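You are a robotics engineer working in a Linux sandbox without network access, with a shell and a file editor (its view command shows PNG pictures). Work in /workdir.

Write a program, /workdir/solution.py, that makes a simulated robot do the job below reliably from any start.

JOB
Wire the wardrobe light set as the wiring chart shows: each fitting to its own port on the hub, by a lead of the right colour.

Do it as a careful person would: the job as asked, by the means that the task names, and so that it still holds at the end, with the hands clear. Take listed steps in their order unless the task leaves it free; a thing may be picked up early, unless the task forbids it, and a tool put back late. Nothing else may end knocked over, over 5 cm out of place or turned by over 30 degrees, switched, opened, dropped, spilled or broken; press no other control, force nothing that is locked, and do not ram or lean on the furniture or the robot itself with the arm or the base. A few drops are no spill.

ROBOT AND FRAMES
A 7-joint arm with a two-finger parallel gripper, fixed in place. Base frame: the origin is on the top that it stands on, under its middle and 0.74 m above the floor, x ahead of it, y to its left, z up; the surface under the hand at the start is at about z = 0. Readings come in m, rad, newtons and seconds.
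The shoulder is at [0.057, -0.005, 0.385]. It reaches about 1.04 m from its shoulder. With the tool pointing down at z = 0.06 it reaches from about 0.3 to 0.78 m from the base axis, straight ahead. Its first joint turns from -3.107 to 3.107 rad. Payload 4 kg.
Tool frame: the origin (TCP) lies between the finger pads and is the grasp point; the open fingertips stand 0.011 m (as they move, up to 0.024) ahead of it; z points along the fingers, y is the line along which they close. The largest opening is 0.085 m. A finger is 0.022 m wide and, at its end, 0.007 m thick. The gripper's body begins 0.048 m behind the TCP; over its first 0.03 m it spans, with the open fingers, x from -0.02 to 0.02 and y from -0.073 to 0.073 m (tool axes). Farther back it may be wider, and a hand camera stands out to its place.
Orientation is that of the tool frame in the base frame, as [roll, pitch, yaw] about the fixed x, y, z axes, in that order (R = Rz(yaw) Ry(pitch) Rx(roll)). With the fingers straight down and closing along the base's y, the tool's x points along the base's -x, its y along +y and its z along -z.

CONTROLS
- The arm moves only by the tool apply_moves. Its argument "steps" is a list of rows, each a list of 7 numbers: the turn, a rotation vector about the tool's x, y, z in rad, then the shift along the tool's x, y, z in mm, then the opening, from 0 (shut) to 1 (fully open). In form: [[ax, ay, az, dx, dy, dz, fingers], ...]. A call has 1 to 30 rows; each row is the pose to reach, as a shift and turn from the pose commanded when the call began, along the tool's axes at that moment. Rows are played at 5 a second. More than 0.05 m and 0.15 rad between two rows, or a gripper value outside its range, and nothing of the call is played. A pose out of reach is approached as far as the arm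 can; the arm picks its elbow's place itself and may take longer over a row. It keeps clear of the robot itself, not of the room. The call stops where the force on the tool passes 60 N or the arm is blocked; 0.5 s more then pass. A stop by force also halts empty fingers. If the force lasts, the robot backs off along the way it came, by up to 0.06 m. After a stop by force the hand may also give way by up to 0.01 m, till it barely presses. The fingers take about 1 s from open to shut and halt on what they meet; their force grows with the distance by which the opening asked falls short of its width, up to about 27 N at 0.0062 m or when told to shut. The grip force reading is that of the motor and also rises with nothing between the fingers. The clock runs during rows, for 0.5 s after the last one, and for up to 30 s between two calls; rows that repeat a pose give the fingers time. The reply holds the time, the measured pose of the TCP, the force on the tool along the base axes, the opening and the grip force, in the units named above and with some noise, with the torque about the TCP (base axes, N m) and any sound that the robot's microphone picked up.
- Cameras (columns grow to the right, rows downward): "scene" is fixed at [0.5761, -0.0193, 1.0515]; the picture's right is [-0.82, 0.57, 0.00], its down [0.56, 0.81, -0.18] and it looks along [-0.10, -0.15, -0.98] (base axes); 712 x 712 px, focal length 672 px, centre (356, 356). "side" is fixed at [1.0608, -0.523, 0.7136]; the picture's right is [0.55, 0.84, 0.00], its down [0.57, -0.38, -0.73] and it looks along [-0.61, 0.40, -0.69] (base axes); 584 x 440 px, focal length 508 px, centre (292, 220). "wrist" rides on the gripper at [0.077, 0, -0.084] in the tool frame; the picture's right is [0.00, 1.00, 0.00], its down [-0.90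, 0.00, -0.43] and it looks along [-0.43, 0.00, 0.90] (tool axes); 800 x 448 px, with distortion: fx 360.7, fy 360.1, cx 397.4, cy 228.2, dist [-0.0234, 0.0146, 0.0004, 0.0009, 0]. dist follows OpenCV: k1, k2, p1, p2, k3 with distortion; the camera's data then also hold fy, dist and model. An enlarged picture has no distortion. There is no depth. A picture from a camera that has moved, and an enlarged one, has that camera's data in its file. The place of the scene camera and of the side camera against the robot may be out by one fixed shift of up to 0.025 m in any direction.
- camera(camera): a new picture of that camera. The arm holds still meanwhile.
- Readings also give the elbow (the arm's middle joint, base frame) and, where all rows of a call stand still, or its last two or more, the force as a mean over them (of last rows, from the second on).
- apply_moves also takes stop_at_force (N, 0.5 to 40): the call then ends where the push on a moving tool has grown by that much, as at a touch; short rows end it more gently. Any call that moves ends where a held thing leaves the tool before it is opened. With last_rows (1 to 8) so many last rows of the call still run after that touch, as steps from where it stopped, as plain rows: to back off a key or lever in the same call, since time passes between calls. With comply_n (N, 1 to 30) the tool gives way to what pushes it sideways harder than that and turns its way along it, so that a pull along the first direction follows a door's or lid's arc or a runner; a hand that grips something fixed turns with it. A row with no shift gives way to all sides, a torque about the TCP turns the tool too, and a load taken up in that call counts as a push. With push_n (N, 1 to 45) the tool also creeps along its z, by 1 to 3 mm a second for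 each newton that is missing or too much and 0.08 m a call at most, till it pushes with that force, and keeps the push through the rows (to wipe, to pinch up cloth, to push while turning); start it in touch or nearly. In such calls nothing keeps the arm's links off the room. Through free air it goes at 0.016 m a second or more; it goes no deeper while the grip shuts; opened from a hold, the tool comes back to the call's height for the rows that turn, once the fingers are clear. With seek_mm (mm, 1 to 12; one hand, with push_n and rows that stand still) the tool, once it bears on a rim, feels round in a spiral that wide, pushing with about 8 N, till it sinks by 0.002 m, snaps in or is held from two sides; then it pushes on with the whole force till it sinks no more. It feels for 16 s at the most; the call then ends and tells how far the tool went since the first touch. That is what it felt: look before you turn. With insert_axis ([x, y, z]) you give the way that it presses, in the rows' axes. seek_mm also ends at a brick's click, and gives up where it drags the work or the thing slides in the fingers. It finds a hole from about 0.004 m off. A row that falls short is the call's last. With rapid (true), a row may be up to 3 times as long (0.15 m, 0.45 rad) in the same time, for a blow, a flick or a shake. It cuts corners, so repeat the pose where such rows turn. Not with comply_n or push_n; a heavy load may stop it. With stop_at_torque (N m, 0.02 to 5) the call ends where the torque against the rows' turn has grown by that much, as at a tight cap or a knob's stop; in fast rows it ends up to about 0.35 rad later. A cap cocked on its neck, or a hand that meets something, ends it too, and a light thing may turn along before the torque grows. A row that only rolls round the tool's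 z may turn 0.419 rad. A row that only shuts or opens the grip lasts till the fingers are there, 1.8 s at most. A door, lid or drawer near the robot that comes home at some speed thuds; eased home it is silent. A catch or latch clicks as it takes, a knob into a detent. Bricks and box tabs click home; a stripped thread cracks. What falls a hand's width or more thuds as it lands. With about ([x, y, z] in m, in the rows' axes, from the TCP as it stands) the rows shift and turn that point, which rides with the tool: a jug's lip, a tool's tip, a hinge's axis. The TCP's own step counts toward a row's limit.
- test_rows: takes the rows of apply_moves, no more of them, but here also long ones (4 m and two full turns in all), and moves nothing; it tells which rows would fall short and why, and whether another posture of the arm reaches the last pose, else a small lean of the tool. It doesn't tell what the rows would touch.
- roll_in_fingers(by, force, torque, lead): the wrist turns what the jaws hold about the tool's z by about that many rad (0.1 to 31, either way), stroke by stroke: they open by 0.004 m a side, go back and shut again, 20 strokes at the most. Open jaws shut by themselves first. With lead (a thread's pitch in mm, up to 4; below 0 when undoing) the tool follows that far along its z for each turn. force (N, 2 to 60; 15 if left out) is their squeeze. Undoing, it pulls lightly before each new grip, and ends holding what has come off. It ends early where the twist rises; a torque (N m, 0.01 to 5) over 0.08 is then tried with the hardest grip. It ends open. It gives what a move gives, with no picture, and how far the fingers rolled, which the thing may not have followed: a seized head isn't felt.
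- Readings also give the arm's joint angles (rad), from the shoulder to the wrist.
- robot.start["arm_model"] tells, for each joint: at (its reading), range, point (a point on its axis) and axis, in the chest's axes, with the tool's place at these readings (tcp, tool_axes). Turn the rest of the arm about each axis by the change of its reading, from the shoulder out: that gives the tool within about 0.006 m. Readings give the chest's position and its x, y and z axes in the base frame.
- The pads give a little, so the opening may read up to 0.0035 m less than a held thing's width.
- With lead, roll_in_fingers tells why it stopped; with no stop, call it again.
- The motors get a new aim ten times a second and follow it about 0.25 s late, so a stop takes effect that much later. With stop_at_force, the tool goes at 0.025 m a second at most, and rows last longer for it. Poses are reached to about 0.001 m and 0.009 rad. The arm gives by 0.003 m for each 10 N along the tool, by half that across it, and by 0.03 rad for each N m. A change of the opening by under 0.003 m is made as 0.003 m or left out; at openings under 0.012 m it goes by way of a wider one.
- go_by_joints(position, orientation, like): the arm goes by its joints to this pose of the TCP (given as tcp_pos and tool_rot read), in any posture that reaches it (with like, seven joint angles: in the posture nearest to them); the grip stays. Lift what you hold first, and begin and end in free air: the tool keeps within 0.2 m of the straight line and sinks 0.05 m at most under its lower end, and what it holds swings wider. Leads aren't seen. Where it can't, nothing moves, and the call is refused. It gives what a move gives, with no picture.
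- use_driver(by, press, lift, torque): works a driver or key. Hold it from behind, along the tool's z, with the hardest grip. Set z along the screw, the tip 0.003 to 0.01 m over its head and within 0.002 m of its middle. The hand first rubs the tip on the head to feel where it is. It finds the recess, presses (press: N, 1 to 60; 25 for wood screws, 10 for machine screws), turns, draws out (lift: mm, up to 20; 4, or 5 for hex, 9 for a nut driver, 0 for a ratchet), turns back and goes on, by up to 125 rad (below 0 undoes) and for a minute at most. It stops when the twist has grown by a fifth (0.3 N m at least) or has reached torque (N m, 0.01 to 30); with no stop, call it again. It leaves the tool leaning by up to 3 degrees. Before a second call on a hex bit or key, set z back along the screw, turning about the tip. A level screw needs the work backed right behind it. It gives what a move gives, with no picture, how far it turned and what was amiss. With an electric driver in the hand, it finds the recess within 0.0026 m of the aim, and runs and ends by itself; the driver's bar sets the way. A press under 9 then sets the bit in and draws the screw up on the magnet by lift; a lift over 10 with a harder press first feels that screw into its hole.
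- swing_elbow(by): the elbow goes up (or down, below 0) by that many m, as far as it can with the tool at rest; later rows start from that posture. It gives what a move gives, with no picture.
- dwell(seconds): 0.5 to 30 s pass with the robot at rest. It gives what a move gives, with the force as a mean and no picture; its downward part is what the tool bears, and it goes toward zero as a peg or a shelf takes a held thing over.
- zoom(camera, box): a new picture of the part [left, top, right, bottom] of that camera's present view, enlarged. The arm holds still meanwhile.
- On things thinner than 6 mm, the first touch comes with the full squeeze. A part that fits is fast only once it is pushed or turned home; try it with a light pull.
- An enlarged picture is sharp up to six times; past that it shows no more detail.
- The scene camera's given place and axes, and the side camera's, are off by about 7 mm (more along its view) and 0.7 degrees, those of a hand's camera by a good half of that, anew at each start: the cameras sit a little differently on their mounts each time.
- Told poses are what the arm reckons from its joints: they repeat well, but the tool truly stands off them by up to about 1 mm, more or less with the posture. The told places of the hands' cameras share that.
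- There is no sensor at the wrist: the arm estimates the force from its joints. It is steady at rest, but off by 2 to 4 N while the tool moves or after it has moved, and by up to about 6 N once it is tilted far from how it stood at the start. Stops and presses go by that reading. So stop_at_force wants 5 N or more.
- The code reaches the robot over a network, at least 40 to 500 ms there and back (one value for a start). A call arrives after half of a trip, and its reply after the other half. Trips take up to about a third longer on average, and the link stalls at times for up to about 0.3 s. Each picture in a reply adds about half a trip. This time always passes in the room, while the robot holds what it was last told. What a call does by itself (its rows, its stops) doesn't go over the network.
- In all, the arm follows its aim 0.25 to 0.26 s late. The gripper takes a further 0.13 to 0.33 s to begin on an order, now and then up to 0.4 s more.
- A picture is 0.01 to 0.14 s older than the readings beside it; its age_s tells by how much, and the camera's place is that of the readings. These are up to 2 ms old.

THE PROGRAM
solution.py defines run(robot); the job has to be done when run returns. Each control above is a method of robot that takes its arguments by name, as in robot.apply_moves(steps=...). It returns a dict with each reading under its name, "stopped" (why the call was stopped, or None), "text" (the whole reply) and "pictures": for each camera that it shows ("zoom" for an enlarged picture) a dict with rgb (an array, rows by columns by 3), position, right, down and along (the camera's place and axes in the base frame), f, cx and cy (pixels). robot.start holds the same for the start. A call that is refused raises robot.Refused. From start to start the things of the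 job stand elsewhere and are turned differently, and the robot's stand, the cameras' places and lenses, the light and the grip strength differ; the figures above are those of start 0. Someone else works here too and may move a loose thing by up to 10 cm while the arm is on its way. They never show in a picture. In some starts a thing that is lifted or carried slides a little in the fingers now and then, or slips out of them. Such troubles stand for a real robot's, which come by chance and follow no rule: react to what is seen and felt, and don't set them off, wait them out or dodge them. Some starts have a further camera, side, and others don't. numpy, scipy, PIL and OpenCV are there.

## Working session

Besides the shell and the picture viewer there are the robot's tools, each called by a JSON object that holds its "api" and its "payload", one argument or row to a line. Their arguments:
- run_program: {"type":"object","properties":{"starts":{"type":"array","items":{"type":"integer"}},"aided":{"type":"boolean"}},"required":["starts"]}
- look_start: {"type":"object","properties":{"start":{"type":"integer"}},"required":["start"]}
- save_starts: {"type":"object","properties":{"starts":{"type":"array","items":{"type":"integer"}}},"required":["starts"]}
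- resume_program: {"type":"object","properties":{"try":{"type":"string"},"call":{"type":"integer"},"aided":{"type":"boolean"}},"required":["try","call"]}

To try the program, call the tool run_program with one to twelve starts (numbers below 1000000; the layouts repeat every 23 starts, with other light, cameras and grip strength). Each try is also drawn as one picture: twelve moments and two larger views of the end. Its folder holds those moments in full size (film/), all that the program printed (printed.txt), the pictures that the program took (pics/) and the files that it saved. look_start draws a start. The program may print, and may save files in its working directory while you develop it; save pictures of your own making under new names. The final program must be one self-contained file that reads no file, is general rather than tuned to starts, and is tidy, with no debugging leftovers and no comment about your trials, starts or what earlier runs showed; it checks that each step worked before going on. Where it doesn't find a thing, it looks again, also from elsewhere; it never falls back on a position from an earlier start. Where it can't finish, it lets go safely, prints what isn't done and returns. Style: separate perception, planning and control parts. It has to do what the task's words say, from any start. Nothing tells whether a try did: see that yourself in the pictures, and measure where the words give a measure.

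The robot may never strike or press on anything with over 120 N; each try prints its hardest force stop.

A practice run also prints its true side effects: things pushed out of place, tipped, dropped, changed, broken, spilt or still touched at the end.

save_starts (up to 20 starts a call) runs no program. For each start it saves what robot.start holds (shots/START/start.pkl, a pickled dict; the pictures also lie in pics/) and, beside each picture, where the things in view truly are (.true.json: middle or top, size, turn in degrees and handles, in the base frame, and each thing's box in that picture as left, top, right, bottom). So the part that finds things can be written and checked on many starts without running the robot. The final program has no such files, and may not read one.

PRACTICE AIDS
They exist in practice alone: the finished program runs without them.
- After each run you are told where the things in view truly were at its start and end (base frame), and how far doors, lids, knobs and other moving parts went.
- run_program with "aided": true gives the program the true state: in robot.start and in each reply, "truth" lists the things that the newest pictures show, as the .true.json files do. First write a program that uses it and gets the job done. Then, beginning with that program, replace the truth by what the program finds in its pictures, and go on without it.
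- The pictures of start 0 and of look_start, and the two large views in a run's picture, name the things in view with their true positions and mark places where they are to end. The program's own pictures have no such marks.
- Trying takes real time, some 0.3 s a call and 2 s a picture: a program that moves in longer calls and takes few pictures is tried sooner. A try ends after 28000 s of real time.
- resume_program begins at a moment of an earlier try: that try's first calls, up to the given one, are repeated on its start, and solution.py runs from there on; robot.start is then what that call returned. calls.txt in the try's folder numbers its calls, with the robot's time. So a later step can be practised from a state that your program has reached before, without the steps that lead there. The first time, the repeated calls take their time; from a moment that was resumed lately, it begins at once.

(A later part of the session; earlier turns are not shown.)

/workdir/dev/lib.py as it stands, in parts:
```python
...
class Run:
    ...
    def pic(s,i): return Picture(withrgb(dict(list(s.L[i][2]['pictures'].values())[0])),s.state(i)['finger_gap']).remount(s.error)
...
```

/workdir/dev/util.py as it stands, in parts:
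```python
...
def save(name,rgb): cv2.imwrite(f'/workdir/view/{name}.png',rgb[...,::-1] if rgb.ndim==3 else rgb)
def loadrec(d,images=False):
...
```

{"api": "run_program", "payload": {
  "starts": [1037,1042,1046,1004,1027,1028,1020,1039,1002,1038,1050,1051]
}}

```text
start 1037: the program ran to its end; ended at 1231 s after 584 calls; force stops 0; side effects: none; picture: runs/020_start1037/film.png
truly, at the start (base frame, m): blue lead middle [0.828, 0.213, 0.002]; blue plug middle [0.902, 0.129, 0.006], turned -150.0 degrees; blue plug middle [0.864, 0.107, 0.006], turned -150.0 degrees; white lead middle [0.755, 0.415, 0.002]; white plug middle [0.8, 0.313, 0.006], turned -167.0 degrees; white plug middle [0.757, 0.304, 0.006], turned -167.0 degrees; red lead middle [0.64, 0.419, 0.002]; red plug middle [0.648, 0.307, 0.006], turned 172.0 degrees; red plug middle [0.604, 0.313, 0.006], turned 172.0 degrees; white lead middle [0.393, 0.435, 0.002]; white plug middle [0.44, 0.335, 0.006], turned -166.0 degrees; white plug middle [0.398, 0.324, 0.006], turned -166.0 degrees; blue lead middle [0.306, 0.351, 0.002]; blue plug middle [0.296, 0.24, 0.006], turned 163.0 degrees; blue plug middle [0.253, 0.252, 0.006], turned 163.0 degrees; white lead middle [0.036, 0.39, 0.002]
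truly, at the end (base frame, m): blue lead middle [0.413, 0.285, 0.035]; blue plug middle [0.507, 0.253, 0.032], turned 180.0 degrees; blue plug middle [0.34, 0.163, 0.076], turned 178.0 degrees; white lead middle [0.453, 0.277, 0.062]; white plug middle [0.425, 0.163, 0.076], turned -1.0 degrees; white plug middle [0.405, 0.253, 0.033], turned -180.0 degrees; red lead middle [0.521, 0.297, 0.034]; red plug middle [0.53, 0.163, 0.075], turned 0.0 degrees; red plug middle [0.575, 0.253, 0.032], turned 0.0 degrees; white lead middle [0.576, 0.272, 0.034]; white plug middle [0.63, 0.164, 0.075], turned 3.0 degrees; white plug middle [0.473, 0.253, 0.032], turned 179.0 degrees; blue lead middle [0.63, 0.293, 0.028]; blue plug middle [0.541, 0.253, 0.032], turned -180.0 degrees; blue plug middle [0.715, 0.163, 0.076], turned -180.0 degrees; white lead middle [0.336, 0.282, 0.025]
Done: every fitting is wired to its port.

start 1042: the program ran to its end; ended at 1097 s after 552 calls; force stops 0; side effects: none; picture: runs/020_start1042/film.png
truly, at the start (base frame, m): blue lead middle [0.101, 0.701, 0.003]; blue plug middle [0.213, 0.718, 0.006], turned -93.0 degrees; blue plug middle [0.207, 0.671, 0.006], turned -93.0 degrees; white lead middle [0.216, 0.675, 0.002]; white plug middle [0.308, 0.737, 0.006], turned -67.0 degrees; white plug middle [0.325, 0.696, 0.006], turned -67.0 degrees; red lead middle [0.094, 0.588, 0.002]; red plug middle [0.204, 0.605, 0.006], turned -93.0 degrees; red plug middle [0.202, 0.561, 0.006], turned -93.0 degrees; white lead middle [0.132, 0.342, 0.002]; white plug middle [0.241, 0.36, 0.006], turned -92.0 degrees; white plug middle [0.24, 0.316, 0.006], turned -92.0 degrees; blue lead middle [0.168, 0.155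, 0.002]; blue plug middle [0.271, 0.197, 0.006], turned -79.0 degrees; blue plug middle [0.28, 0.154, 0.006], turned -79.0 degrees; white lead middle [0.221, 0.047, 0.002]
truly, at the end (base frame, m): blue lead middle [0.255, 0.37, 0.029]; blue plug middle [0.387, 0.29, 0.076], turned -90.0 degrees; blue plug middle [0.296, 0.457, 0.032], turned -90.0 degrees; white lead middle [0.268, 0.277, 0.032]; white plug middle [0.387, 0.212, 0.076], turned -88.0 degrees; white plug middle [0.297, 0.389, 0.032], turned -90.0 degrees; red lead middle [0.251, 0.475, 0.036]; red plug middle [0.387, 0.48, 0.075], turned -89.0 degrees; red plug middle [0.296, 0.525, 0.032], turned -90.0 degrees; white lead middle [0.263, 0.503, 0.03]; white plug middle [0.297, 0.423, 0.032], turned -90.0 degrees; white plug middle [0.387, 0.58, 0.075], turned -90.0 degrees; blue lead middle [0.265, 0.6, 0.036]; blue plug middle [0.296, 0.491, 0.032], turned -91.0 degrees; blue plug middle [0.387, 0.665, 0.076], turned -90.0 degrees; white lead middle [0.255, 0.404, 0.039]
Done: every fitting is wired to its port.

start 1046: the program ran to its end; ended at 25 s after 9 calls; force stops 0; side effects: none; picture: runs/020_start1046/film.png
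truly, at the start (base frame, m): blue lead middle [0.113, 0.738, 0.002]; blue plug middle [0.196, 0.812, 0.006], turned -60.0 degrees; blue plug middle [0.218, 0.774, 0.006], turned -60.0 degrees; white lead middle [0.209, 0.744, 0.004]; white plug middle [0.323, 0.747, 0.006], turned -120.0 degrees; white plug middle [0.302, 0.709, 0.006], turned -120.0 degrees; red lead middle [0.211, 0.586, 0.002]; red plug middle [0.298, 0.655, 0.006], turned -63.0 degrees; red plug middle [0.318, 0.616, 0.006], turned -63.0 degrees; white lead middle [0.146, 0.267, 0.002]; white plug middle [0.254, 0.294, 0.006], turned -87.0 degrees; white plug middle [0.256, 0.25, 0.006], turned -87.0 degrees; blue lead middle [0.156, 0.194, 0.003]; blue plug middle [0.268, 0.195, 0.006], turned -100.0 degrees; blue plug middle [0.255, 0.143, 0.006], turned -105.0 degrees; white lead middle [0.242, 0.156, 0.002]
truly, at the end (base frame, m): blue lead middle [0.113, 0.738, 0.002]; blue plug middle [0.196, 0.812, 0.006], turned -60.0 degrees; blue plug middle [0.218, 0.774, 0.006], turned -60.0 degrees; white lead middle [0.209, 0.744, 0.004]; white plug middle [0.323, 0.747, 0.006], turned -120.0 degrees; white plug middle [0.302, 0.709, 0.006], turned -120.0 degrees; red lead middle [0.211, 0.586, 0.002]; red plug middle [0.298, 0.655, 0.006], turned -63.0 degrees; red plug middle [0.318, 0.616, 0.006], turned -63.0 degrees; white lead middle [0.146, 0.267, 0.002]; white plug middle [0.254, 0.294, 0.006], turned -87.0 degrees; white plug middle [0.256, 0.25, 0.006], turned -87.0 degrees; blue lead middle [0.156, 0.194, 0.003]; blue plug middle [0.268, 0.195, 0.006], turned -100.0 degrees; blue plug middle [0.255, 0.143, 0.006], turned -105.0 degrees; white lead middle [0.242, 0.156, 0.002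]
Not done: nothing is wired, as the hand did not arrive (stopped in row 10: the arm was blocked (arm near the robot's body); the commanded pose is now the measured one).

start 1004: the program ran to its end; ended at 1649 s after 653 calls; force stops 0; side effects: none; picture: runs/020_start1004/film.png
truly, at the start (base frame, m): blue lead middle [0.187, 0.467, 0.002]; blue plug middle [0.298, 0.483, 0.006], turned -93.0 degrees; blue plug middle [0.295, 0.439, 0.006], turned -93.0 degrees; white lead middle [0.296, 0.356, 0.002]; white plug middle [0.387, 0.42, 0.006], turned -66.0 degrees; white plug middle [0.404, 0.38, 0.006], turned -66.0 degrees; red lead middle [0.176, 0.28, 0.002]; red plug middle [0.287, 0.273, 0.006], turned -105.0 degrees; red plug middle [0.275, 0.231, 0.006], turned -105.0 degrees; white lead middle [0.201, -0.109, 0.002]; white plug middle [0.306, -0.072, 0.006], turned -82.0 degrees; white plug middle [0.312, -0.115, 0.006], turned -82.0 degrees; blue lead middle [0.211, -0.225, 0.002]; blue plug middle [0.314, -0.183, 0.006], turned -79.0 degrees; blue plug middle [0.323, -0.226, 0.006], turned -79.0 degrees; white lead middle [0.254, -0.364, 0.002]
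truly, at the end (base frame, m): blue lead middle [0.254, 0.014, 0.027]; blue plug middle [0.386, -0.06, 0.076], turned -90.0 degrees; blue plug middle [0.295, 0.107, 0.032], turned -90.0 degrees; white lead middle [0.258, 0.149, 0.03]; white plug middle [0.296, 0.073, 0.032], turned -90.0 degrees; white plug middle [0.386, 0.23, 0.075], turned -91.0 degrees; red lead middle [0.266, 0.115, 0.052]; red plug middle [0.296, 0.175, 0.032], turned -90.0 degrees; red plug middle [0.386, 0.13, 0.075], turned 90.0 degrees; white lead middle [0.257, -0.07, 0.026]; white plug middle [0.296, 0.039, 0.032], turned -90.0 degrees; white plug middle [0.387, -0.138, 0.075], turned -90.0 degrees; blue lead middle [0.253, 0.25, 0.029]; blue plug middle [0.386, 0.315, 0.076], turned -90.0 degrees; blue plug middle [0.295, 0.141, 0.032], turned -91.0 degrees; white lead middle [0.27, -0.033, 0.031]
Setback: something lies where the fingers would go.
Setback: the arm has no way on from here.
Done: every fitting is wired to its port.

start 1027: the program ran to its end; ended at 1478 s after 618 calls; force stops 0; side effects: none; picture: runs/020_start1027/film.png
truly, at the start (base frame, m): blue lead middle [0.187, 0.467, 0.002]; blue plug middle [0.298, 0.483, 0.006], turned -93.0 degrees; blue plug middle [0.295, 0.439, 0.006], turned -93.0 degrees; white lead middle [0.296, 0.356, 0.002]; white plug middle [0.387, 0.42, 0.006], turned -66.0 degrees; white plug middle [0.405, 0.38, 0.006], turned -66.0 degrees; red lead middle [0.176, 0.28, 0.002]; red plug middle [0.287, 0.273, 0.006], turned -105.0 degrees; red plug middle [0.276, 0.231, 0.006], turned -105.0 degrees; white lead middle [0.201, -0.109, 0.002]; white plug middle [0.306, -0.072, 0.006], turned -82.0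 degrees; white plug middle [0.312, -0.115, 0.006], turned -82.0 degrees; blue lead middle [0.211, -0.225, 0.002]; blue plug middle [0.314, -0.183, 0.006], turned -79.0 degrees; blue plug middle [0.323, -0.226, 0.006], turned -79.0 degrees; white lead middle [0.254, -0.364, 0.002]
truly, at the end (base frame, m): blue lead middle [0.255, 0.014, 0.025]; blue plug middle [0.385, -0.06, 0.076], turned -90.0 degrees; blue plug middle [0.296, 0.107, 0.032], turned -90.0 degrees; white lead middle [0.255, 0.052, 0.037]; white plug middle [0.386, 0.025, 0.076], turned -90.0 degrees; white plug middle [0.297, 0.005, 0.032], turned -90.0 degrees; red lead middle [0.266, 0.116, 0.045]; red plug middle [0.297, 0.175, 0.032], turned -90.0 degrees; red plug middle [0.387, 0.13, 0.076], turned 91.0 degrees; white lead middle [0.257, -0.07, 0.027]; white plug middle [0.296, 0.039, 0.032], turned -90.0 degrees; white plug middle [0.387, -0.138, 0.075], turned -90.0 degrees; blue lead middle [0.27, 0.236, 0.025]; blue plug middle [0.297, 0.141, 0.032], turned -90.0 degrees; blue plug middle [0.386, 0.315, 0.076], turned -90.0 degrees; white lead middle [0.259, 0.163, 0.03]
Done: every fitting is wired to its port.

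start 1028: the program ran to its end; ended at 1350 s after 577 calls; force stops 0; side effects: none; picture: runs/020_start1028/film.png
truly, at the start (base frame, m): blue lead middle [0.322, 0.331, 0.002]; blue plug middle [0.428, 0.365, 0.006], turned -84.0 degrees; blue plug middle [0.433, 0.321, 0.006], turned -84.0 degrees; white lead middle [0.107, 0.263, 0.003]; white plug middle [0.218, 0.294, 0.006], turned -82.0 degrees; white plug middle [0.212, 0.254, 0.006], turned -82.0 degrees; red lead middle [0.184, 0.204, 0.002]; red plug middle [0.292, 0.176, 0.006], turned -116.0 degrees; red plug middle [0.273, 0.136, 0.006], turned -116.0 degrees; white lead middle [0.124, -0.234, 0.003]; white plug middle [0.216, -0.168, 0.005], turned -59.0 degrees; white plug middle [0.227, -0.206, 0.005], turned -60.0 degrees; blue lead middle [0.192, -0.292, 0.003]; blue plug middle [0.299, -0.264, 0.005], turned -86.0 degrees; blue plug middle [0.303, -0.305, 0.005], turned -90.0 degrees; white lead middle [0.126, -0.327, 0.002]
truly, at the end (base frame, m): blue lead middle [0.258, -0.109, 0.026]; blue plug middle [0.296, 0.007, 0.032], turned -89.0 degrees; blue plug middle [0.386, -0.16, 0.074], turned -91.0 degrees; white lead middle [0.272, -0.112, 0.037]; white plug middle [0.387, -0.075, 0.076], turned -91.0 degrees; white plug middle [0.296, -0.095, 0.031], turned -90.0 degrees; red lead middle [0.256, 0.076, 0.036]; red plug middle [0.296, 0.075, 0.033], turned -90.0 degrees; red plug middle [0.387, 0.03, 0.075], turned 90.0 degrees; white lead middle [0.255, -0.171, 0.028]; white plug middle [0.296, -0.061, 0.032], turned -89.0 degrees; white plug middle [0.386, -0.238, 0.075], turned -90.0 degrees; blue lead middle [0.254, 0.146, 0.03]; blue plug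 middle [0.296, 0.041, 0.032], turned 90.0 degrees; blue plug middle [0.386, 0.215, 0.076], turned 90.0 degrees; white lead middle [0.266, 0.084, 0.032]
Done: every fitting is wired to its port.

start 1020: the program ran to its end; ended at 1408 s after 544 calls; force stops 0; side effects: none; picture: runs/020_start1020/film.png
truly, at the start (base frame, m): blue lead middle [0.629, 0.179, 0.002]; blue plug middle [0.697, 0.09, 0.006], turned -154.0 degrees; blue plug middle [0.657, 0.071, 0.006], turned -154.0 degrees; white lead middle [0.373, 0.128, 0.003]; white plug middle [0.482, 0.12, 0.005], turned -108.0 degrees; white plug middle [0.473, 0.076, 0.005], turned -108.0 degrees; red lead middle [0.331, 0.088, 0.003]; red plug middle [0.386, -0.015, 0.005], turned -158.0 degrees; red plug middle [0.342, -0.017, 0.006], turned -162.0 degrees; white lead middle [0.105, -0.228, 0.003]; white plug middle [0.214, -0.252, 0.005], turned -112.0 degrees; white plug middle [0.195, -0.291, 0.006], turned -114.0 degrees; blue lead middle [0.048, -0.253, 0.003]; blue plug middle [0.125, -0.327, 0.006], turned -147.0 degrees; blue plug middle [0.103, -0.352, 0.006], turned -141.0 degrees; white lead middle [-0.077, -0.346, 0.002]
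truly, at the end (base frame, m): blue lead middle [0.224, -0.137, 0.025]; blue plug middle [0.266, -0.28, 0.076], turned -135.0 degrees; blue plug middle [0.321, -0.099, 0.032], turned -135.0 degrees; white lead middle [0.337, -0.02, 0.028]; white plug middle [0.471, -0.075, 0.075], turned -135.0 degrees; white plug middle [0.297, -0.122, 0.033], turned -136.0 degrees; red lead middle [0.299, -0.055, 0.031]; red plug middle [0.369, -0.051, 0.032], turned -135.0 degrees; red plug middle [0.401, -0.146, 0.074], turned -134.0 degrees; white lead middle [0.228, -0.208, 0.037]; white plug middle [0.272, -0.147, 0.032], turned -135.0 degrees; white plug middle [0.211, -0.335, 0.074], turned -136.0 degrees; blue lead middle [0.392, 0.033, 0.029]; blue plug middle [0.531, -0.015, 0.076], turned -135.0 degrees; blue plug middle [0.345, -0.075, 0.032], turned -136.0 degrees; white lead middle [0.203, -0.174, 0.031]
Done: every fitting is wired to its port.

start 1039: the program ran to its end; ended at 1134 s after 521 calls; force stops 0; side effects: none; picture: runs/020_start1039/film.png
truly, at the start (base frame, m): blue lead middle [0.559, 0.111, 0.002]; blue plug middle [0.671, 0.111, 0.006], turned -102.0 degrees; blue plug middle [0.662, 0.068, 0.006], turned -102.0 degrees; white lead middle [0.475, 0.118, 0.003]; white plug middle [0.562, 0.05, 0.006], turned -135.0 degrees; white plug middle [0.531, 0.021, 0.006], turned -140.0 degrees; red lead middle [0.328, 0.123, 0.002]; red plug middle [0.408, 0.045, 0.006], turned -146.0 degrees; red plug middle [0.371, 0.02, 0.006], turned -146.0 degrees; white lead middle [0.031, -0.222, 0.003]; white plug middle [0.142, -0.212, 0.006], turned -97.0 degrees; white plug middle [0.135, -0.257, 0.006], turned -97.0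 degrees; blue lead middle [0.074, -0.266, 0.002]; blue plug middle [0.166, -0.331, 0.006], turned -137.0 degrees; blue plug middle [0.133, -0.36, 0.006], turned -135.0 degrees; white lead middle [0.058, -0.436, 0.002]
truly, at the end (base frame, m): blue lead middle [0.401, 0.028, 0.029]; blue plug middle [0.345, -0.075, 0.032], turned -135.0 degrees; blue plug middle [0.532, -0.015, 0.076], turned -136.0 degrees; white lead middle [0.173, -0.211, 0.035]; white plug middle [0.211, -0.335, 0.074], turned 46.0 degrees; white plug middle [0.273, -0.147, 0.032], turned -135.0 degrees; red lead middle [0.357, -0.015, 0.039]; red plug middle [0.4, -0.146, 0.076], turned 44.0 degrees; red plug middle [0.369, -0.051, 0.032], turned -135.0 degrees; white lead middle [0.338, -0.023, 0.023]; white plug middle [0.471, -0.075, 0.075], turned -135.0 degrees; white plug middle [0.297, -0.122, 0.032], turned -136.0 degrees; blue lead middle [0.235, -0.139, 0.027]; blue plug middle [0.266, -0.28, 0.074], turned -134.0 degrees; blue plug middle [0.321, -0.099, 0.032], turned -135.0 degrees; white lead middle [0.25, -0.116, 0.039]
Done: every fitting is wired to its port.

start 1002: the program ran to its end; ended at 1135 s after 578 calls; force stops 0; side effects: none; picture: runs/020_start1002/film.png
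truly, at the start (base frame, m): blue lead middle [0.892, 0.245, 0.002]; blue plug middle [0.9, 0.134, 0.006], turned 173.0 degrees; blue plug middle [0.856, 0.14, 0.006], turned 173.0 degrees; white lead middle [0.835, 0.351, 0.002]; white plug middle [0.813, 0.242, 0.006], turned 157.0 degrees; white plug middle [0.772, 0.259, 0.006], turned 157.0 degrees; red lead middle [0.658, 0.429, 0.002]; red plug middle [0.624, 0.323, 0.006], turned 151.0 degrees; red plug middle [0.586, 0.345, 0.006], turned 151.0 degrees; white lead middle [0.376, 0.401, 0.002]; white plug middle [0.429, 0.304, 0.006], turned -163.0 degrees; white plug middle [0.387, 0.29, 0.006], turned -163.0 degrees; blue lead middle [0.185, 0.405, 0.002]; blue plug middle [0.217, 0.298, 0.006], turned -175.0 degrees; blue plug middle [0.173, 0.294, 0.006], turned -175.0 degrees; white lead middle [0.046, 0.392, 0.002]
truly, at the end (base frame, m): blue lead middle [0.629, 0.287, 0.028]; blue plug middle [0.541, 0.253, 0.032], turned 180.0 degrees; blue plug middle [0.715, 0.163, 0.076], turned 179.0 degrees; white lead middle [0.576, 0.297, 0.029]; white plug middle [0.63, 0.163, 0.076], turned 180.0 degrees; white plug middle [0.473, 0.254, 0.032], turned 180.0 degrees; red lead middle [0.522, 0.298, 0.033]; red plug middle [0.575, 0.253, 0.033], turned -179.0 degrees; red plug middle [0.53, 0.163, 0.076], turned 178.0 degrees; white lead middle [0.328, 0.294, 0.027]; white plug middle [0.439, 0.253, 0.032], turned -179.0 degrees; white plug middle [0.262, 0.163, 0.075], turned 180.0 degrees; blue lead middle [0.414, 0.295, 0.03]; blue plug middle [0.34, 0.163, 0.075], turned -180.0 degrees; blue plug middle [0.507, 0.253, 0.032], turned 180.0 degrees; white lead middle [0.374, 0.288, 0.036]
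Done: every fitting is wired to its port.

start 1038: the program ran to its end; ended at 1380 s after 547 calls; force stops 0; side effects: none; picture: runs/020_start1038/film.png
truly, at the start (base frame, m): blue lead middle [0.348, 0.243, 0.002]; blue plug middle [0.456, 0.215, 0.006], turned -116.0 degrees; blue plug middle [0.437, 0.175, 0.006], turned -116.0 degrees; white lead middle [0.434, 0.128, 0.002]; white plug middle [0.509, 0.042, 0.006], turned -169.0 degrees; white plug middle [0.466, 0.034, 0.006], turned -169.0 degrees; red lead middle [0.253, 0.046, 0.002]; red plug middle [0.364, 0.042, 0.006], turned -103.0 degrees; red plug middle [0.354, -0.001, 0.006], turned -103.0 degrees; white lead middle [0.003, -0.193, 0.002]; white plug middle [0.109, -0.226, 0.006], turned -119.0 degrees; white plug middle [0.088, -0.265, 0.006], turned -119.0 degrees; blue lead middle [-0.022, -0.321, 0.002]; blue plug middle [0.089, -0.329, 0.006], turned -106.0 degrees; blue plug middle [0.077, -0.372, 0.006], turned -106.0 degrees; white lead middle [-0.123, -0.425, 0.002]
truly, at the end (base frame, m): blue lead middle [0.147, -0.144, 0.028]; blue plug middle [0.249, -0.098, 0.032], turned -135.0 degrees; blue plug middle [0.195, -0.28, 0.076], turned -135.0 degrees; white lead middle [0.26, -0.026, 0.027]; white plug middle [0.401, -0.075, 0.075], turned -135.0 degrees; white plug middle [0.226, -0.122, 0.032], turned -136.0 degrees; red lead middle [0.262, -0.028, 0.045]; red plug middle [0.298, -0.05, 0.032], turned -135.0 degrees; red plug middle [0.33, -0.146, 0.076], turned -135.0 degrees; white lead middle [0.116, -0.197, 0.037]; white plug middle [0.202, -0.147, 0.032], turned -135.0 degrees; white plug middle [0.14, -0.335, 0.076], turned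 45.0 degrees; blue lead middle [0.319, 0.017, 0.033]; blue plug middle [0.461, -0.015, 0.076], turned 44.0 degrees; blue plug middle [0.274, -0.074, 0.032], turned 45.0 degrees; white lead middle [0.132, -0.17, 0.034]
Done: every fitting is wired to its port.

start 1050: the program ran to its end; ended at 1388 s after 724 calls; force stops 0; side effects: none; picture: runs/020_start1050/film.png
truly, at the start (base frame, m): blue lead middle [0.187, 0.467, 0.002]; blue plug middle [0.298, 0.483, 0.006], turned -93.0 degrees; blue plug middle [0.295, 0.439, 0.006], turned -93.0 degrees; white lead middle [0.296, 0.356, 0.002]; white plug middle [0.387, 0.42, 0.006], turned -66.0 degrees; white plug middle [0.404, 0.38, 0.006], turned -66.0 degrees; red lead middle [0.176, 0.28, 0.002]; red plug middle [0.287, 0.273, 0.006], turned -105.0 degrees; red plug middle [0.275, 0.231, 0.006], turned -105.0 degrees; white lead middle [0.201, -0.109, 0.002]; white plug middle [0.306, -0.072, 0.006], turned -82.0 degrees; white plug middle [0.312, -0.115, 0.006], turned -82.0 degrees; blue lead middle [0.211, -0.225, 0.002]; blue plug middle [0.314, -0.183, 0.006], turned -79.0 degrees; blue plug middle [0.323, -0.226, 0.006], turned -79.0 degrees; white lead middle [0.254, -0.364, 0.002]
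truly, at the end (base frame, m): blue lead middle [0.281, 0.048, 0.039]; blue plug middle [0.296, 0.107, 0.032], turned -90.0 degrees; blue plug middle [0.386, -0.059, 0.075], turned -93.0 degrees; white lead middle [0.263, 0.155, 0.03]; white plug middle [0.296, 0.073, 0.032], turned -90.0 degrees; white plug middle [0.386, 0.23, 0.076], turned -90.0 degrees; red lead middle [0.262, 0.111, 0.048]; red plug middle [0.386, 0.13, 0.075], turned -90.0 degrees; red plug middle [0.296, 0.175, 0.032], turned -89.0 degrees; white lead middle [0.255, -0.073, 0.027]; white plug middle [0.296, 0.039, 0.031], turned -89.0 degrees; white plug middle [0.387, -0.138, 0.075], turned -90.0 degrees; blue lead middle [0.267, 0.248, 0.027]; blue plug middle [0.296, 0.141, 0.032], turned -90.0 degrees; blue plug middle [0.386, 0.315, 0.076], turned -91.0 degrees; white lead middle [0.263, -0.025, 0.033]
Setback: the plug is not home in 3.
Setback: the plug is not home in 3.
Setback: the plug is not home in 3.
Done: every fitting is wired to its port.

start 1051: the program ran to its end; ended at 38 s after 13 calls; force stops 0; side effects: none; picture: runs/020_start1051/film.png
truly, at the start (base frame, m): blue lead middle [0.322, 0.331, 0.002]; blue plug middle [0.428, 0.365, 0.006], turned -84.0 degrees; blue plug middle [0.433, 0.321, 0.006], turned -84.0 degrees; white lead middle [0.107, 0.263, 0.003]; white plug middle [0.218, 0.294, 0.006], turned -82.0 degrees; white plug middle [0.212, 0.254, 0.006], turned -82.0 degrees; red lead middle [0.184, 0.204, 0.002]; red plug middle [0.292, 0.176, 0.006], turned -116.0 degrees; red plug middle [0.273, 0.136, 0.006], turned -116.0 degrees; white lead middle [0.124, -0.234, 0.003]; white plug middle [0.216, -0.168, 0.005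], turned -59.0 degrees; white plug middle [0.227, -0.206, 0.005], turned -61.0 degrees; blue lead middle [0.192, -0.292, 0.003]; blue plug middle [0.299, -0.264, 0.005], turned -86.0 degrees; blue plug middle [0.303, -0.305, 0.005], turned -90.0 degrees; white lead middle [0.126, -0.327, 0.002]
truly, at the end (base frame, m): blue lead middle [0.322, 0.331, 0.002]; blue plug middle [0.428, 0.365, 0.006], turned -84.0 degrees; blue plug middle [0.433, 0.321, 0.006], turned -84.0 degrees; white lead middle [0.107, 0.263, 0.003]; white plug middle [0.218, 0.294, 0.006], turned -82.0 degrees; white plug middle [0.212, 0.254, 0.006], turned -82.0 degrees; red lead middle [0.184, 0.204, 0.002]; red plug middle [0.292, 0.176, 0.006], turned -116.0 degrees; red plug middle [0.273, 0.136, 0.006], turned -116.0 degrees; white lead middle [0.124, -0.234, 0.003]; white plug middle [0.216, -0.168, 0.005], turned -59.0 degrees; white plug middle [0.227, -0.206, 0.005], turned -61.0 degrees; blue lead middle [0.192, -0.292, 0.003]; blue plug middle [0.299, -0.264, 0.005], turned -86.0 degrees; blue plug middle [0.303, -0.305, 0.005], turned -90.0 degrees; white lead middle [0.126, -0.327, 0.002]
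Not done: nothing is wired, as the arm did not take up the posture.
```

```bash
cd /workdir/dev; for s in 1046 1051; do cat ../runs/020_start$s/log.txt; python - <<E
from lib import *
L=loadrec('020_start$s')
for i,(n,k,r) in enumerate(L):
    print(i,n,len(k.get('steps',[])) or '',np.round(k['like'],2) if 'like' in k else '',np.round(k['position'],3) if 'position' in k else '', r.get('tcp_pos'),r.get('joint angles'),r.get('elbow'),r.get('wrist_force'),r.get('stopped'))
print(L[-1][2]['text'])
print(L[0][2]['arm_model']['range'])
E
done
```

```text
[3 12s] kit [0.308 0.428 0.   ] 0.99 [0.856 1.    0.903]
[5 21s] kit [0.303 0.437 0.   ] 0.36 [1.0097 1.     1.    ]
[5 21s] calib 1 12 [ 0.3082  0.4383 -0.0001] [ 0.0032  5.1032  4.9122 -0.5985  2.3433 -2.5977] 0.03
[7 27s] calib 2 9 [ 0.3092  0.4406 -0.0001] [-0.1334  7.9157  3.9681  0.826   2.873  -2.4742] 0.04
[9 31s] STOP stopped in row 10: the arm was blocked (arm near the robot's body); the commanded pose is  [0.1 1.3 0.6]
[9 31s] END
0 start    [0.0122, 0.4595, 0.3177] [1.59, 0.447, -0.119, 1.583, 0.058, 1.115, 1.419] [0.0618, 0.181, 0.765] [0.0, 0.0, 0.0] None
1 apply_moves 4   [0.0124, 0.4596, 0.4403] [1.471, 0.38, -0.311, 1.293, 0.115, 1.482, 1.372] [0.081, 0.1531, 0.7759] [-0.5, 0.8, 0.0] None
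2 apply_moves 1   [0.0123, 0.4597, 0.4398] [1.471, 0.382, -0.309, 1.293, 0.115, 1.484, 1.372] [0.0809, 0.154, 0.7759] [-0.5, 0.8, 0.0] None
3 camera    None None None None None
4 apply_moves 8   [0.2101, 0.5113, 0.312] [1.382, 0.733, -0.15, 1.155, 0.396, 1.466, 1.396] [0.1181, 0.2751, 0.698] [0.8, -0.3, -0.5] None
5 camera    None None None None None
6 apply_moves 16   [0.1772, 0.456, 0.1915] [1.21, 0.77, -0.51, 1.646, 0.756, 1.087, 2.697] [0.1681, 0.2698, 0.6892] [0.0, -0.4, 0.2] None
7 camera    None None None None None
8 apply_moves 14   [0.1343, 0.4319, 0.2413] [1.428, 0.461, -0.155, 1.89, 0.405, 0.757, 1.066] [0.0921, 0.183, 0.762] [-0.4, 0.5, -0.1] None
9 apply_moves 14   [0.1097, 0.4153, 0.2652] [1.489, 0.318, -0.089, 2.028, 0.316, 0.621, -0.021] [0.076, 0.1301, 0.785] [0.1, 1.3, 0.6] stopped in row 10: the arm was blocked (arm near the robot's body); the commanded pose is now the measured one
t: 24.9
tcp_pos: [0.1097, 0.4153, 0.2652]
tool_rot: [2.946, -0.157, 1.81]
wrist_force: [0.1, 1.3, 0.6]
moment: [-0.25, 0.03, -0.1]
finger_gap: 0.0179
finger_force: 0.0
joint angles: [1.489, 0.318, -0.089, 2.028, 0.316, 0.621, -0.021]
elbow: [0.076, 0.1301, 0.785]
joints allow a turn about the tool's z of: [0.0, -3.84]
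chest position: [-0.0001, 0.0001, 0.3847]
chest axes: [[1.0, 0.0, 0.0], [0.0, 1.0, 0.0], [0.0, 0.0, 1.0]]
stops so far: 1
stopped in row 10: the arm was blocked (arm near the robot's body); the commanded pose is now the measured one
[[-3.05433, 3.05433], [-2.19911, 2.19911], [-3.05433, 3.05433], [0.03491, 2.53073], [-3.05433, 3.05433], [-2.04204, 2.04204], [-3.05433, 3.05433]]
[3 11s] kit [0.314 0.006 0.   ] 0.92 [0.856 1.    0.903]
[5 19s] kit [ 0.295 -0.02   0.   ] 0.79 [0.856 1.    0.903]
[5 19s] calib 1 11 [ 0.3069 -0.0134 -0.    ] [ 1.6664  5.614   3.3214  0.0456  0.1925 -0.581 ] 0.05
[7 23s] calib 2 7 [ 0.31   -0.0111  0.0001] [-0.5353  8.936   5.3569  1.6414 -2.0694  2.3218] 0.04
[9 27s] calib 3 9 [ 0.3098 -0.0107  0.0001] [-0.3756  9.6746  3.8255  1.4175 -1.994   2.4273] 0.04
[11 31s] calib 4 12 [ 0.3098 -0.0108  0.0001] [-0.2768  9.8416  3.9041  1.3225 -1.941   2.3451] 0.04
[11 34s] call SETBACK go_by_joints was refused: it found no way there; nothing moved
[11 34s] posture False [ 1.45 -0.01  0.    1.84 -2.78 -1.5  -0.71]
[12 40s] change_posture SETBACK the arm did not take up the posture
[12 40s] END
0 start    [0.5332, -0.1045, 0.2714] [0.253, 0.625, 0.766, 1.6, -0.469, 1.108, -2.512] [0.3031, 0.0559, 0.724] [0.0, 0.0, 0.0] None
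1 apply_moves 6   [0.5329, -0.1047, 0.4402] [0.26, 0.485, 0.834, 1.239, -0.354, 1.56, -2.627] [0.256, 0.0449, 0.755] [2.4, 1.2, -1.9] None
2 apply_moves 1   [0.533, -0.1046, 0.4399] [0.26, 0.487, 0.834, 1.239, -0.354, 1.562, -2.627] [0.256, 0.0451, 0.754] [2.4, 1.2, -1.9] None
3 camera    None None None None None
4 apply_moves 22   [-0.0465, -0.341, 0.3052] [-1.443, 0.691, 0.946, 1.592, -0.511, 1.641, -1.491] [0.0869, -0.2711, 0.7059] [0.9, 0.8, 0.0] None
5 camera    None None None None None
6 apply_moves 19   [0.0463, -0.2369, 0.2253] [-1.618, 0.325, 0.379, 2.272, -0.424, 0.871, 0.583] [0.048, -0.1358, 0.7828] [0.8, 0.3, 1.7] None
7 camera    None None None None None
8 apply_moves 13   [0.1991, -0.2044, 0.2] [-1.014, 0.44, 0.525, 2.334, -0.73, 0.867, -0.944] [0.1511, -0.158, 0.764] [2.1, 0.4, 0.1] None
9 camera    None None None None None
10 apply_moves 10   [0.0469, -0.2773, 0.4492] [-1.082, -0.086, 0.806, 1.826, -0.237, 1.459, -1.475] [0.039, 0.0239, 0.8038] [0.0, 0.8, -0.9] None
11 camera    None None None None None
12 go_by_joints  [ 1.44 -0.01  0.    1.84  0.36  1.5   2.44] [0.197 0.231 0.44 ] [0.1977, 0.231, 0.44] [1.044, 0.0, -0.394, 1.827, 0.358, 1.499, 2.44] [0.0638, -0.0049, 0.806] [1.1, 0.7, 0.7] None
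t: 37.8
tcp_pos: [0.1977, 0.231, 0.44]
tool_rot: [-2.751, 0.073, -2.332]
wrist_force: [1.1, 0.7, 0.7]
moment: [-0.02, 0.28, -0.16]
finger_gap: 0.018
finger_force: 0.1
joint angles: [1.044, 0.0, -0.394, 1.827, 0.358, 1.499, 2.44]
elbow: [0.0638, -0.0049, 0.806]
chest position: [-0.0002, 0.0001, 0.3848]
chest axes: [[1.0, 0.0, 0.0], [0.0, 1.0, 0.0], [0.0, 0.0, 1.0]]
[[-3.05433, 3.05433], [-2.19911, 2.19911], [-3.05433, 3.05433], [0.03491, 2.53073], [-3.05433, 3.05433], [-2.04204, 2.04204], [-3.05433, 3.05433]]
```

```bash
cd /workdir/dev; grep -n -B22 -A6 'SETBACK' ../runs/020_start1050/log.txt | cut -c1-330 | head -110
```

```text
121-[434 1350s] DID finish [0, 1, 2, 3, 4, 6, 7, 8, 10, 11] 
122-[452 1384s] scene 5 b-18,-80:180?x3.0 w391,37:360 w432,55:360
123-[456 1398s] piece white True [ 0.3467 -0.3028  0.0046] moved [-0.9 -0.6 -0.9] axis [ 0.9227  0.3835 -0.0386] clutter 0.00
124-[463 1404s] took pitch 0.34 gap 0.0108 [-5.   0.  22.2] z 0.0266 [ 1.9 -1.1  4.1] cost 5.6
125-[467 1459s] held [-5.   0.  22.2] 0.336 -> [-6.3 -0.8 21.3] 0.431
126-[467 1459s] line_up 3 roll -0.08 hole [-0.1  0.1  0.1]
127-[472 1482s] wiggle None [-0.5 -1.  -0.3] F [-1.8 -8.8  6.2]
128-[473 1484s] gap [] 5.4 [ 0.001 -0.077]
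129-[479 1510s] press 0.0108 [-0.0, -0.9, -1.6] F[-1, -10, 9] s0 | [-0.0, -0.1, -2.1] F[2, -15, 8] s0 | [-0.1, 0.4, -2.2] F[0, -21, 6] s0 | [0.1, 1.0, -2.3] F[-1, -25, 5] s0 | [0.1, 1.1, -2.3] F[-2, -30, 6] s0 | [-0.0, 1.2, -2.2] F[3, 2, 2] s0
130-[482 1520s] gap ['body'] 3.0 [-0.004 -0.006]
131-[490 1535s] wiggle None [-0.  -1.8 -1.2] F [ -1.  -14.7   5.3]
132-[497 1549s] press 0.0072 [0.1, -0.2, -0.6] F[-2, -18, 8] s0 | [0.3, -0.0, -1.1] F[-2, -23, 7] s0 | [0.4, -0.0, -1.3] F[-1, -28, 7] s0 | [0.4, 0.1, -1.3] F[-1, -32, 4] s0 | [0.3, 0.2, -1.3] F[-1, -36, 4] s0 | [0.3, 0.3, -1.0] F[2, -39, 1] s0 | [0.2, 0.3, -0.6] F[3, 2, 4] s0
133-[499 1552s] TAIL
134-[500 1553s] gap ['body'] 3.2 [-0.024  0.053]
135-[504 1569s] wiggle None [ 0.5 -1.5 -0.8] F [ -2.  -15.3   4.4]
136-[511 1590s] press 0.0072 [0.2, -0.1, -0.4] F[-2, -19, 7] s0 | [0.3, -0.1, -0.7] F[-2, -24, 8] s0 | [0.5, 0.1, -0.9] F[-4, -28, 8] s0 | [0.2, 0.5, -1.0] F[-2, -33, 8] s0 | [-0.0, 0.6, -1.0] F[-2, -36, 5] s0 | [-0.1, 0.7, -0.8] F[1, -38, 3] s0 | [-0.1, 0.7, -0.6] F[0, 1, 2] s0
137-[513 1593s] TAIL
138-[514 1594s] gap ['body'] 2.9 [-0.034 -0.013]
139-[522 1610s] wiggle None [-0.3 -1.9 -0.8] F [ -0.5 -14.8   4.6]
140-[529 1627s] press 0.0072 [0.1, 0.1, -0.4] F[-1, -17, 7] s0 | [0.4, 0.3, -0.9] F[1, -22, 8] s0 | [0.5, 0.3, -1.2] F[-1, -27, 7] s0 | [0.6, 0.4, -1.2] F[-1, -32, 6] s0 | [0.5, 0.5, -1.3] F[1, -37, 5] s0 | [0.2, 0.7, -1.0] F[4, -40, 2] s0 | [-0.0, 0.6, -0.3] F[2, 0, 2] s0
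141-[531 1630s] TAIL
142-[532 1630s] gap ['body'] 3.2 [-0.022 -0.015]
143:[532 1630s] begin SETBACK the plug is not home in 3
144-[538 1640s] gap ['body'] 3.0 [-0.02   0.012]
145-[542 1654s] wiggle None [ 0.1 -2.  -0.9] F [  3.  -15.4   4.4]
146-[549 1666s] press 0.0072 [-0.4, -0.0, -0.5] F[4, -16, 6] s0 | [-0.6, 0.1, -0.9] F[2, -21, 5] s0 | [-0.4, 0.1, -1.0] F[3, -25, 5] s0 | [-0.6, 0.2, -0.9] F[4, -30, 4] s0 | [-0.6, 0.6, -0.7] F[3, -34, 4] s0 | [-0.6, 0.6, -0.8] F[3, -38, 5] s0 | [-0.6, 0.2, -0.6] F[1, 3, 2] s0
147-[551 1669s] TAIL
148-[552 1670s] gap ['body'] 3.0 [-0.007  0.011]
149-[560 1685s] wiggle None [-0.3 -1.9 -0.3] F [  3.4 -14.8   4.5]
150-[567 1700s] press 0.0072 [-1.0, 0.5, -1.0] F[3, -16, 5] s0 | [-0.8, 0.5, -0.9] F[3, -20, 3] s0 | [-0.9, 0.5, -0.8] F[2, -25, 3] s0 | [-0.7, 0.5, -0.9] F[3, -30, 3] s0 | [-0.7, 0.6, -0.5] F[2, -34, 0] s0 | [-0.9, 0.9, -0.4] F[2, -39, 2] s0 | [-0.8, 0.4, -0.2] F[2, 1, 2] s0
151-[569 1702s] TAIL
152-[570 1703s] gap ['body'] 2.7 [-0.002 -0.031]
153-[574 1716s] wiggle None [-0.5 -1.8 -0.5] F [  1.7 -14.    4.6]
154-[581 1735s] press 0.0072 [-0.2, 0.1, -0.5] F[3, -15, 6] s0 | [-0.4, 0.3, -0.5] F[3, -19, 5] s0 | [-0.4, 0.3, -0.9] F[3, -23, 5] s0 | [-0.6, 0.4, -0.9] F[3, -27, 3] s0 | [-0.8, 0.6, -1.0] F[2, -34, 4] s0 | [-0.8, 0.8, -0.6] F[2, -40, 2] s0 | [-0.7, 0.5, -0.4] F[3, 0, 1] s0
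155-[583 1738s] TAIL
156-[584 1739s] gap ['body'] 2.6 [ 0.012 -0.008]
157:[584 1739s] revisit SETBACK the plug is not home in 3
158-[588 1742s] gap ['body'] 2.6 [0.01  0.013]
159-[595 1757s] wiggle None [ 0.  -1.9 -0.4] F [  1.9 -14.6   4.2]
160-[602 1772s] press 0.0072 [-0.6, 0.2, -0.8] F[3, -17, 5] s0 | [-0.8, 0.3, -1.0] F[3, -22, 4] s0 | [-0.7, 0.6, -0.9] F[2, -25, 2] s0 | [-0.5, 1.1, -0.9] F[1, -31, 2] s0 | [-0.6, 1.2, -0.8] F[0, -35, 3] s0 | [-0.4, 1.2, -0.4] F[2, -41, 4] s0 | [-0.4, 0.5, -0.1] F[1, 2, 0] s0
161-[604 1775s] TAIL
162-[605 1776s] gap ['body'] 2.4 [-0.009 -0.017]
163-[611 1792s] wiggle None [-0.1 -1.9 -0.2] F [  3.  -16.8   5.2]
164-[618 1808s] press 0.0076 [-0.1, 0.1, -0.0] F[4, -18, 5] s0 | [-0.4, 0.5, -0.7] F[4, -21, 4] s0 | [-0.4, 0.8, -0.8] F[4, -26, 5] s0 | [-0.2, 0.9, -0.6] F[3, -31, 3] s0 | [-0.6, 0.9, -0.5] F[2, -35, 3] s0 | [-0.5, 1.1, -0.4] F[2, -40, 4] s0 | [-0.4, 0.4, -0.0] F[2, 0, 1] s0
165-[620 1811s] TAIL
166-[621 1812s] gap ['body'] 2.6 [-0.002 -0.015]
167-[629 1825s] wiggle None [-0.1 -2.  -0.8] F [  1.6 -17.2   5. ]
168-[636 1838s] press 0.0076 [-0.2, 0.1, -0.2] F[3, -18, 4] s0 | [-0.1, 0.2, -0.2] F[2, -23, 6] s0 | [-0.4, 0.2, -0.5] F[2, -27, 6] s0 | [-0.2, 0.3, -0.6] F[5, -32, 6] s0 | [-0.3, 0.7, -0.6] F[3, -35, 4] s0 | [-0.6, 0.8, -0.7] F[3, -40, 4] s0 | [-0.3, 0.2, -0.5] F[0, 1, 2] s0
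169-[638 1842s] TAIL
170-[639 1843s] gap ['body'] 2.6 [0.01  0.006]
171:[639 1843s] revisit SETBACK the plug is not home in 3
172-[643 1847s] gap ['body'] 2.6 [ 0.008 -0.028]
173-[651 1861s] wiggle None [-0.1 -1.7 -0.2] F [  3.5 -13.9   2.5]
174-[658 1876s] press 0.0072 [-0.0, -0.0, -0.1] F[5, -15, 2] s0 | [-0.5, -0.0, -0.5] F[4, -19, 2] s0 | [-0.4, -0.0, -0.8] F[3, -24, 3] s0 | [-0.6, 0.2, -0.6] F[2, -28, 1] s0 | [-0.5, 0.5, -0.6] F[1, -32, 3] s0 | [-0.6, 0.5, -0.7] F[1, -37, 3] s0 | [-0.7, 0.1, -0.6] F[2, 2, 2] s0
175-[660 1878s] TAIL
176-[661 1879s] gap ['body'] 2.7 [0.012 0.017]
177-[669 1899s] wiggle None [-0.3 -1.8 -0.5] F [  3.8 -16.1   3.4]
```

```bash
cd /workdir/dev; tail -n +177 ../runs/020_start1050/log.txt | cut -c1-330; echo; grep -h ' press ' ../runs/020_start1050/log.txt | head -11 | cut -c1-300; grep -c TAIL ../runs/020_*/log.txt; cat t14.py
```

```text
[669 1899s] wiggle None [-0.3 -1.8 -0.5] F [  3.8 -16.1   3.4]
[674 1910s] press 0.0072 [-0.5, 0.1, -0.7] F[4, -17, 4] s0 | [-0.8, 0.1, -1.0] F[3, -21, 4] s0 | [-0.7, 1.0, -0.8] F[3, -24, 2] s0 | [-0.5, 3.4, -0.7] F[1, -24, 2] s1 | [-0.8, 3.5, -0.5] F[1, 4, 0] s1
[676 1913s] TAIL
[677 1914s] gap ['body'] -0.2 [0.011 0.013]
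[677 1914s] DID revisit [0, 1, 2, 3, 4, 5, 6, 7, 8, 10, 11] 
[680 1919s] scene 1 w356,-13:392
[684 1924s] piece white True [ 0.2943 -0.2647  0.0036] moved [-1.6  2.4 -1.9] axis [ 0.5365 -0.8439  0.0073] clutter 0.00
[691 1930s] took pitch 0.00 gap 0.0108 [-3.2  0.  21.7] z 0.0246 [1.2 0.6 4.8] cost 2.0
[694 1975s] held [-3.2  0.  21.7] 0.002 -> [-4.3 -1.2 20.9] 0.053
[694 1975s] line_up DRAWER roll 0.00 hole [ 0.3 -0.  -0. ]
[699 1987s] wiggle None [-0.2 -0.  -0.9] F [ 2.8 -8.9  0. ]
[700 1988s] gap [] 4.0 [-0.003  0.014]
[705 1995s] press 0.0108 [-0.1, 1.0, 0.5] F[5, -13, 0] s0 | [0.1, 1.9, 0.3] F[5, -17, 1] s0 | [0.1, 2.5, 0.3] F[4, -24, 3] s0 | [0.1, 5.7, -0.2] F[6, -23, 2] s1 | [-0.0, 5.7, -0.2] F[2, 2, 0] s1
[708 1998s] gap ['body'] 1.6 [-0.002 -0.185]
[708 1998s] DID finish [0, 1, 2, 3, 4, 5, 6, 7, 8, 9, 10, 11] 
[710 2001s] gap ['body'] -0.3 [0.01  0.022]
[711 2002s] gap ['body'] -0.3 [0.024 0.044]
[712 2003s] gap ['body'] -0.3 [-0.003  0.008]
[713 2004s] gap ['body'] -0.2 [0.003 0.019]
[714 2005s] gap ['body'] -0.2 [-0.02  -0.023]
[715 2006s] gap ['body'] -0.4 [0.007 0.003]
[716 2007s] gap ['body'] -0.3 [ 0.003 -0.051]
[717 2007s] gap ['body'] -0.6 [0.017 0.02 ]
[718 2008s] gap ['body'] -0.7 [-0.004 -0.027]
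[719 2009s] gap ['body'] -0.5 [0.028 0.063]
[720 2010s] gap ['body'] -0.2 [ 0.041 -0.041]
[722 2013s] gap ['body'] -0.6 [ 0.012 -0.015]
[722 2013s] DID inspect [0, 1, 2, 3, 4, 5, 6, 7, 8, 9, 10, 11] 
[724 2014s] END

[62 226s] press 0.0108 [0.2, 2.1, 0.6] F[0, -12, 0] s0 | [-0.1, 4.6, 0.2] F[-1, -16, 2] s1 | [-0.1, 4.6, 0.2] F[0, 0, 1] s1
[91 319s] press 0.0108 [-0.0, 2.5, 0.4] F[3, -12, 2] s1 | [-0.0, 2.4, 0.4] F[3, -2, 1] s1
[134 455s] press 0.0108 [-0.2, 1.1, 0.9] F[3, -13, 2] s0 | [-0.1, 4.9, 0.6] F[5, -10, 3] s1 | [-0.0, 4.9, 0.7] F[3, -2, -2] s1
[162 563s] press 0.0108 [0.4, 2.3, 0.2] F[3, -11, 2] s1 | [0.4, 2.2, 0.2] F[2, 1, 1] s1
[241 807s] press 0.0108 [-0.2, 1.1, 0.5] F[3, -13, 3] s0 | [-0.1, 5.0, 0.3] F[5, -12, 3] s1 | [-0.0, 5.0, 0.3] F[1, -1, -1] s1
[274 886s] press 0.0108 [-0.1, 0.7, 0.5] F[4, -10, 3] s0 | [0.1, 1.3, 0.9] F[5, -14, 4] s0 | [-0.1, 5.2, 0.4] F[5, -15, 5] s1 | [-0.0, 5.3, 0.4] F[3, 2, 2] s1
[316 1026s] press 0.0108 [-0.4, 1.2, 0.6] F[2, -10, 2] s0 | [-0.4, 2.5, 0.8] F[2, -14, 3] s0 | [-0.4, 5.5, 0.4] F[3, -15, 4] s1 | [-0.4, 5.5, 0.4] F[3, 2, 0] s1
[355 1114s] press 0.0108 [0.0, 1.4, 1.1] F[3, -11, 2] s0 | [0.0, 2.2, 1.0] F[3, -16, 2] s0 | [-0.1, 2.9, 1.2] F[4, -22, 4] s0 | [-0.2, 6.0, 0.5] F[3, -20, 1] s1 | [-0.3, 6.0, 0.5] F[1, 1, 0] s1
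[403 1263s] press 0.0108 [-0.0, 0.5, 0.1] F[2, -13, 4] s0 | [-0.0, 1.1, -0.2] F[1, -16, 4] s0 | [0.1, 5.3, -0.3] F[2, -13, 3] s1 | [0.1, 5.3, -0.3] F[2, 1, 2] s1
[431 1347s] press 0.0108 [-0.2, 3.6, -0.2] F[6, -8, 1] s1 | [-0.2, 3.6, -0.2] F[3, 0, 1] s1
[479 1510s] press 0.0108 [-0.0, -0.9, -1.6] F[-1, -10, 9] s0 | [-0.0, -0.1, -2.1] F[2, -15, 8] s0 | [-0.1, 0.4, -2.2] F[0, -21, 6] s0 | [0.1, 1.0, -2.3] F[-1, -25, 5] s0 | [0.1, 1.1, -2.3] F[-2, -30, 6] s0 | [-0.0, 1.2, -2.2] F[3, 2, 2] s0
../runs/020_start1002/log.txt:1
../runs/020_start1004/log.txt:0
../runs/020_start1020/log.txt:0
../runs/020_start1027/log.txt:0
../runs/020_start1028/log.txt:0
../runs/020_start1037/log.txt:0
../runs/020_start1038/log.txt:0
../runs/020_start1039/log.txt:1
../runs/020_start1042/log.txt:0
../runs/020_start1046/log.txt:0
../runs/020_start1050/log.txt:11
../runs/020_start1051/log.txt:0
import sys,glob,os,re,numpy as np
rows=[]
for d in sorted(sum((glob.glob('/workdir/runs/'+a+'*') for a in sys.argv[1:]),[])):
    L=open(d+'/log.txt').read().split('\n')
    for k,l in enumerate(L):
        if ' wiggle ' in l and 'gap []' in L[k+1]:
            w=[float(x) for x in re.findall(r'-?\d+\.\d*',l.split('wiggle')[1])]; g=[float(x) for x in re.findall(r'-?\d+\.\d*',L[k+1].split('gap')[1])] or [np.nan]*3
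            nxt=L[k+2]; last=re.findall(r'\[(-?[\d.]+), (-?[\d.]+), (-?[\d.]+)\] F',nxt); fin=re.findall(r"body'\] (-?[\d.]+)",L[k+3])
            port=L[k-1].split('line_up')[-1].split('roll')[0]
            rows.append((g[0],-w[1],w[4],nxt.split()[2],len(last),last and last[-1][1],fin and fin[0],d[-9:],l.split()[0],port,g[1:]))
rows.sort(key=lambda r:-r[0] if r[0]==r[0] else -99)
for r in rows[:32]: print(*r)
print(len(rows),np.nanpercentile([r[0] for r in rows],[0,5,25,50,75,90]),np.percentile([r[1] for r in rows],[0,5,25,50,75,90,95,100]))
```

```bash
cd /workdir/dev; cat > t_m.py <<'E'
from lib import *
R=Run('020_start1050')
ims=[cv2.resize(np.uint8(R.pic(i).rgb),(640,358)) for i in (467,473,482,514,584,661)]
save('m',np.vstack([np.hstack(ims[:3]),np.hstack(ims[3:])]))
E
python t_m.py
```

```text
(no output)
```

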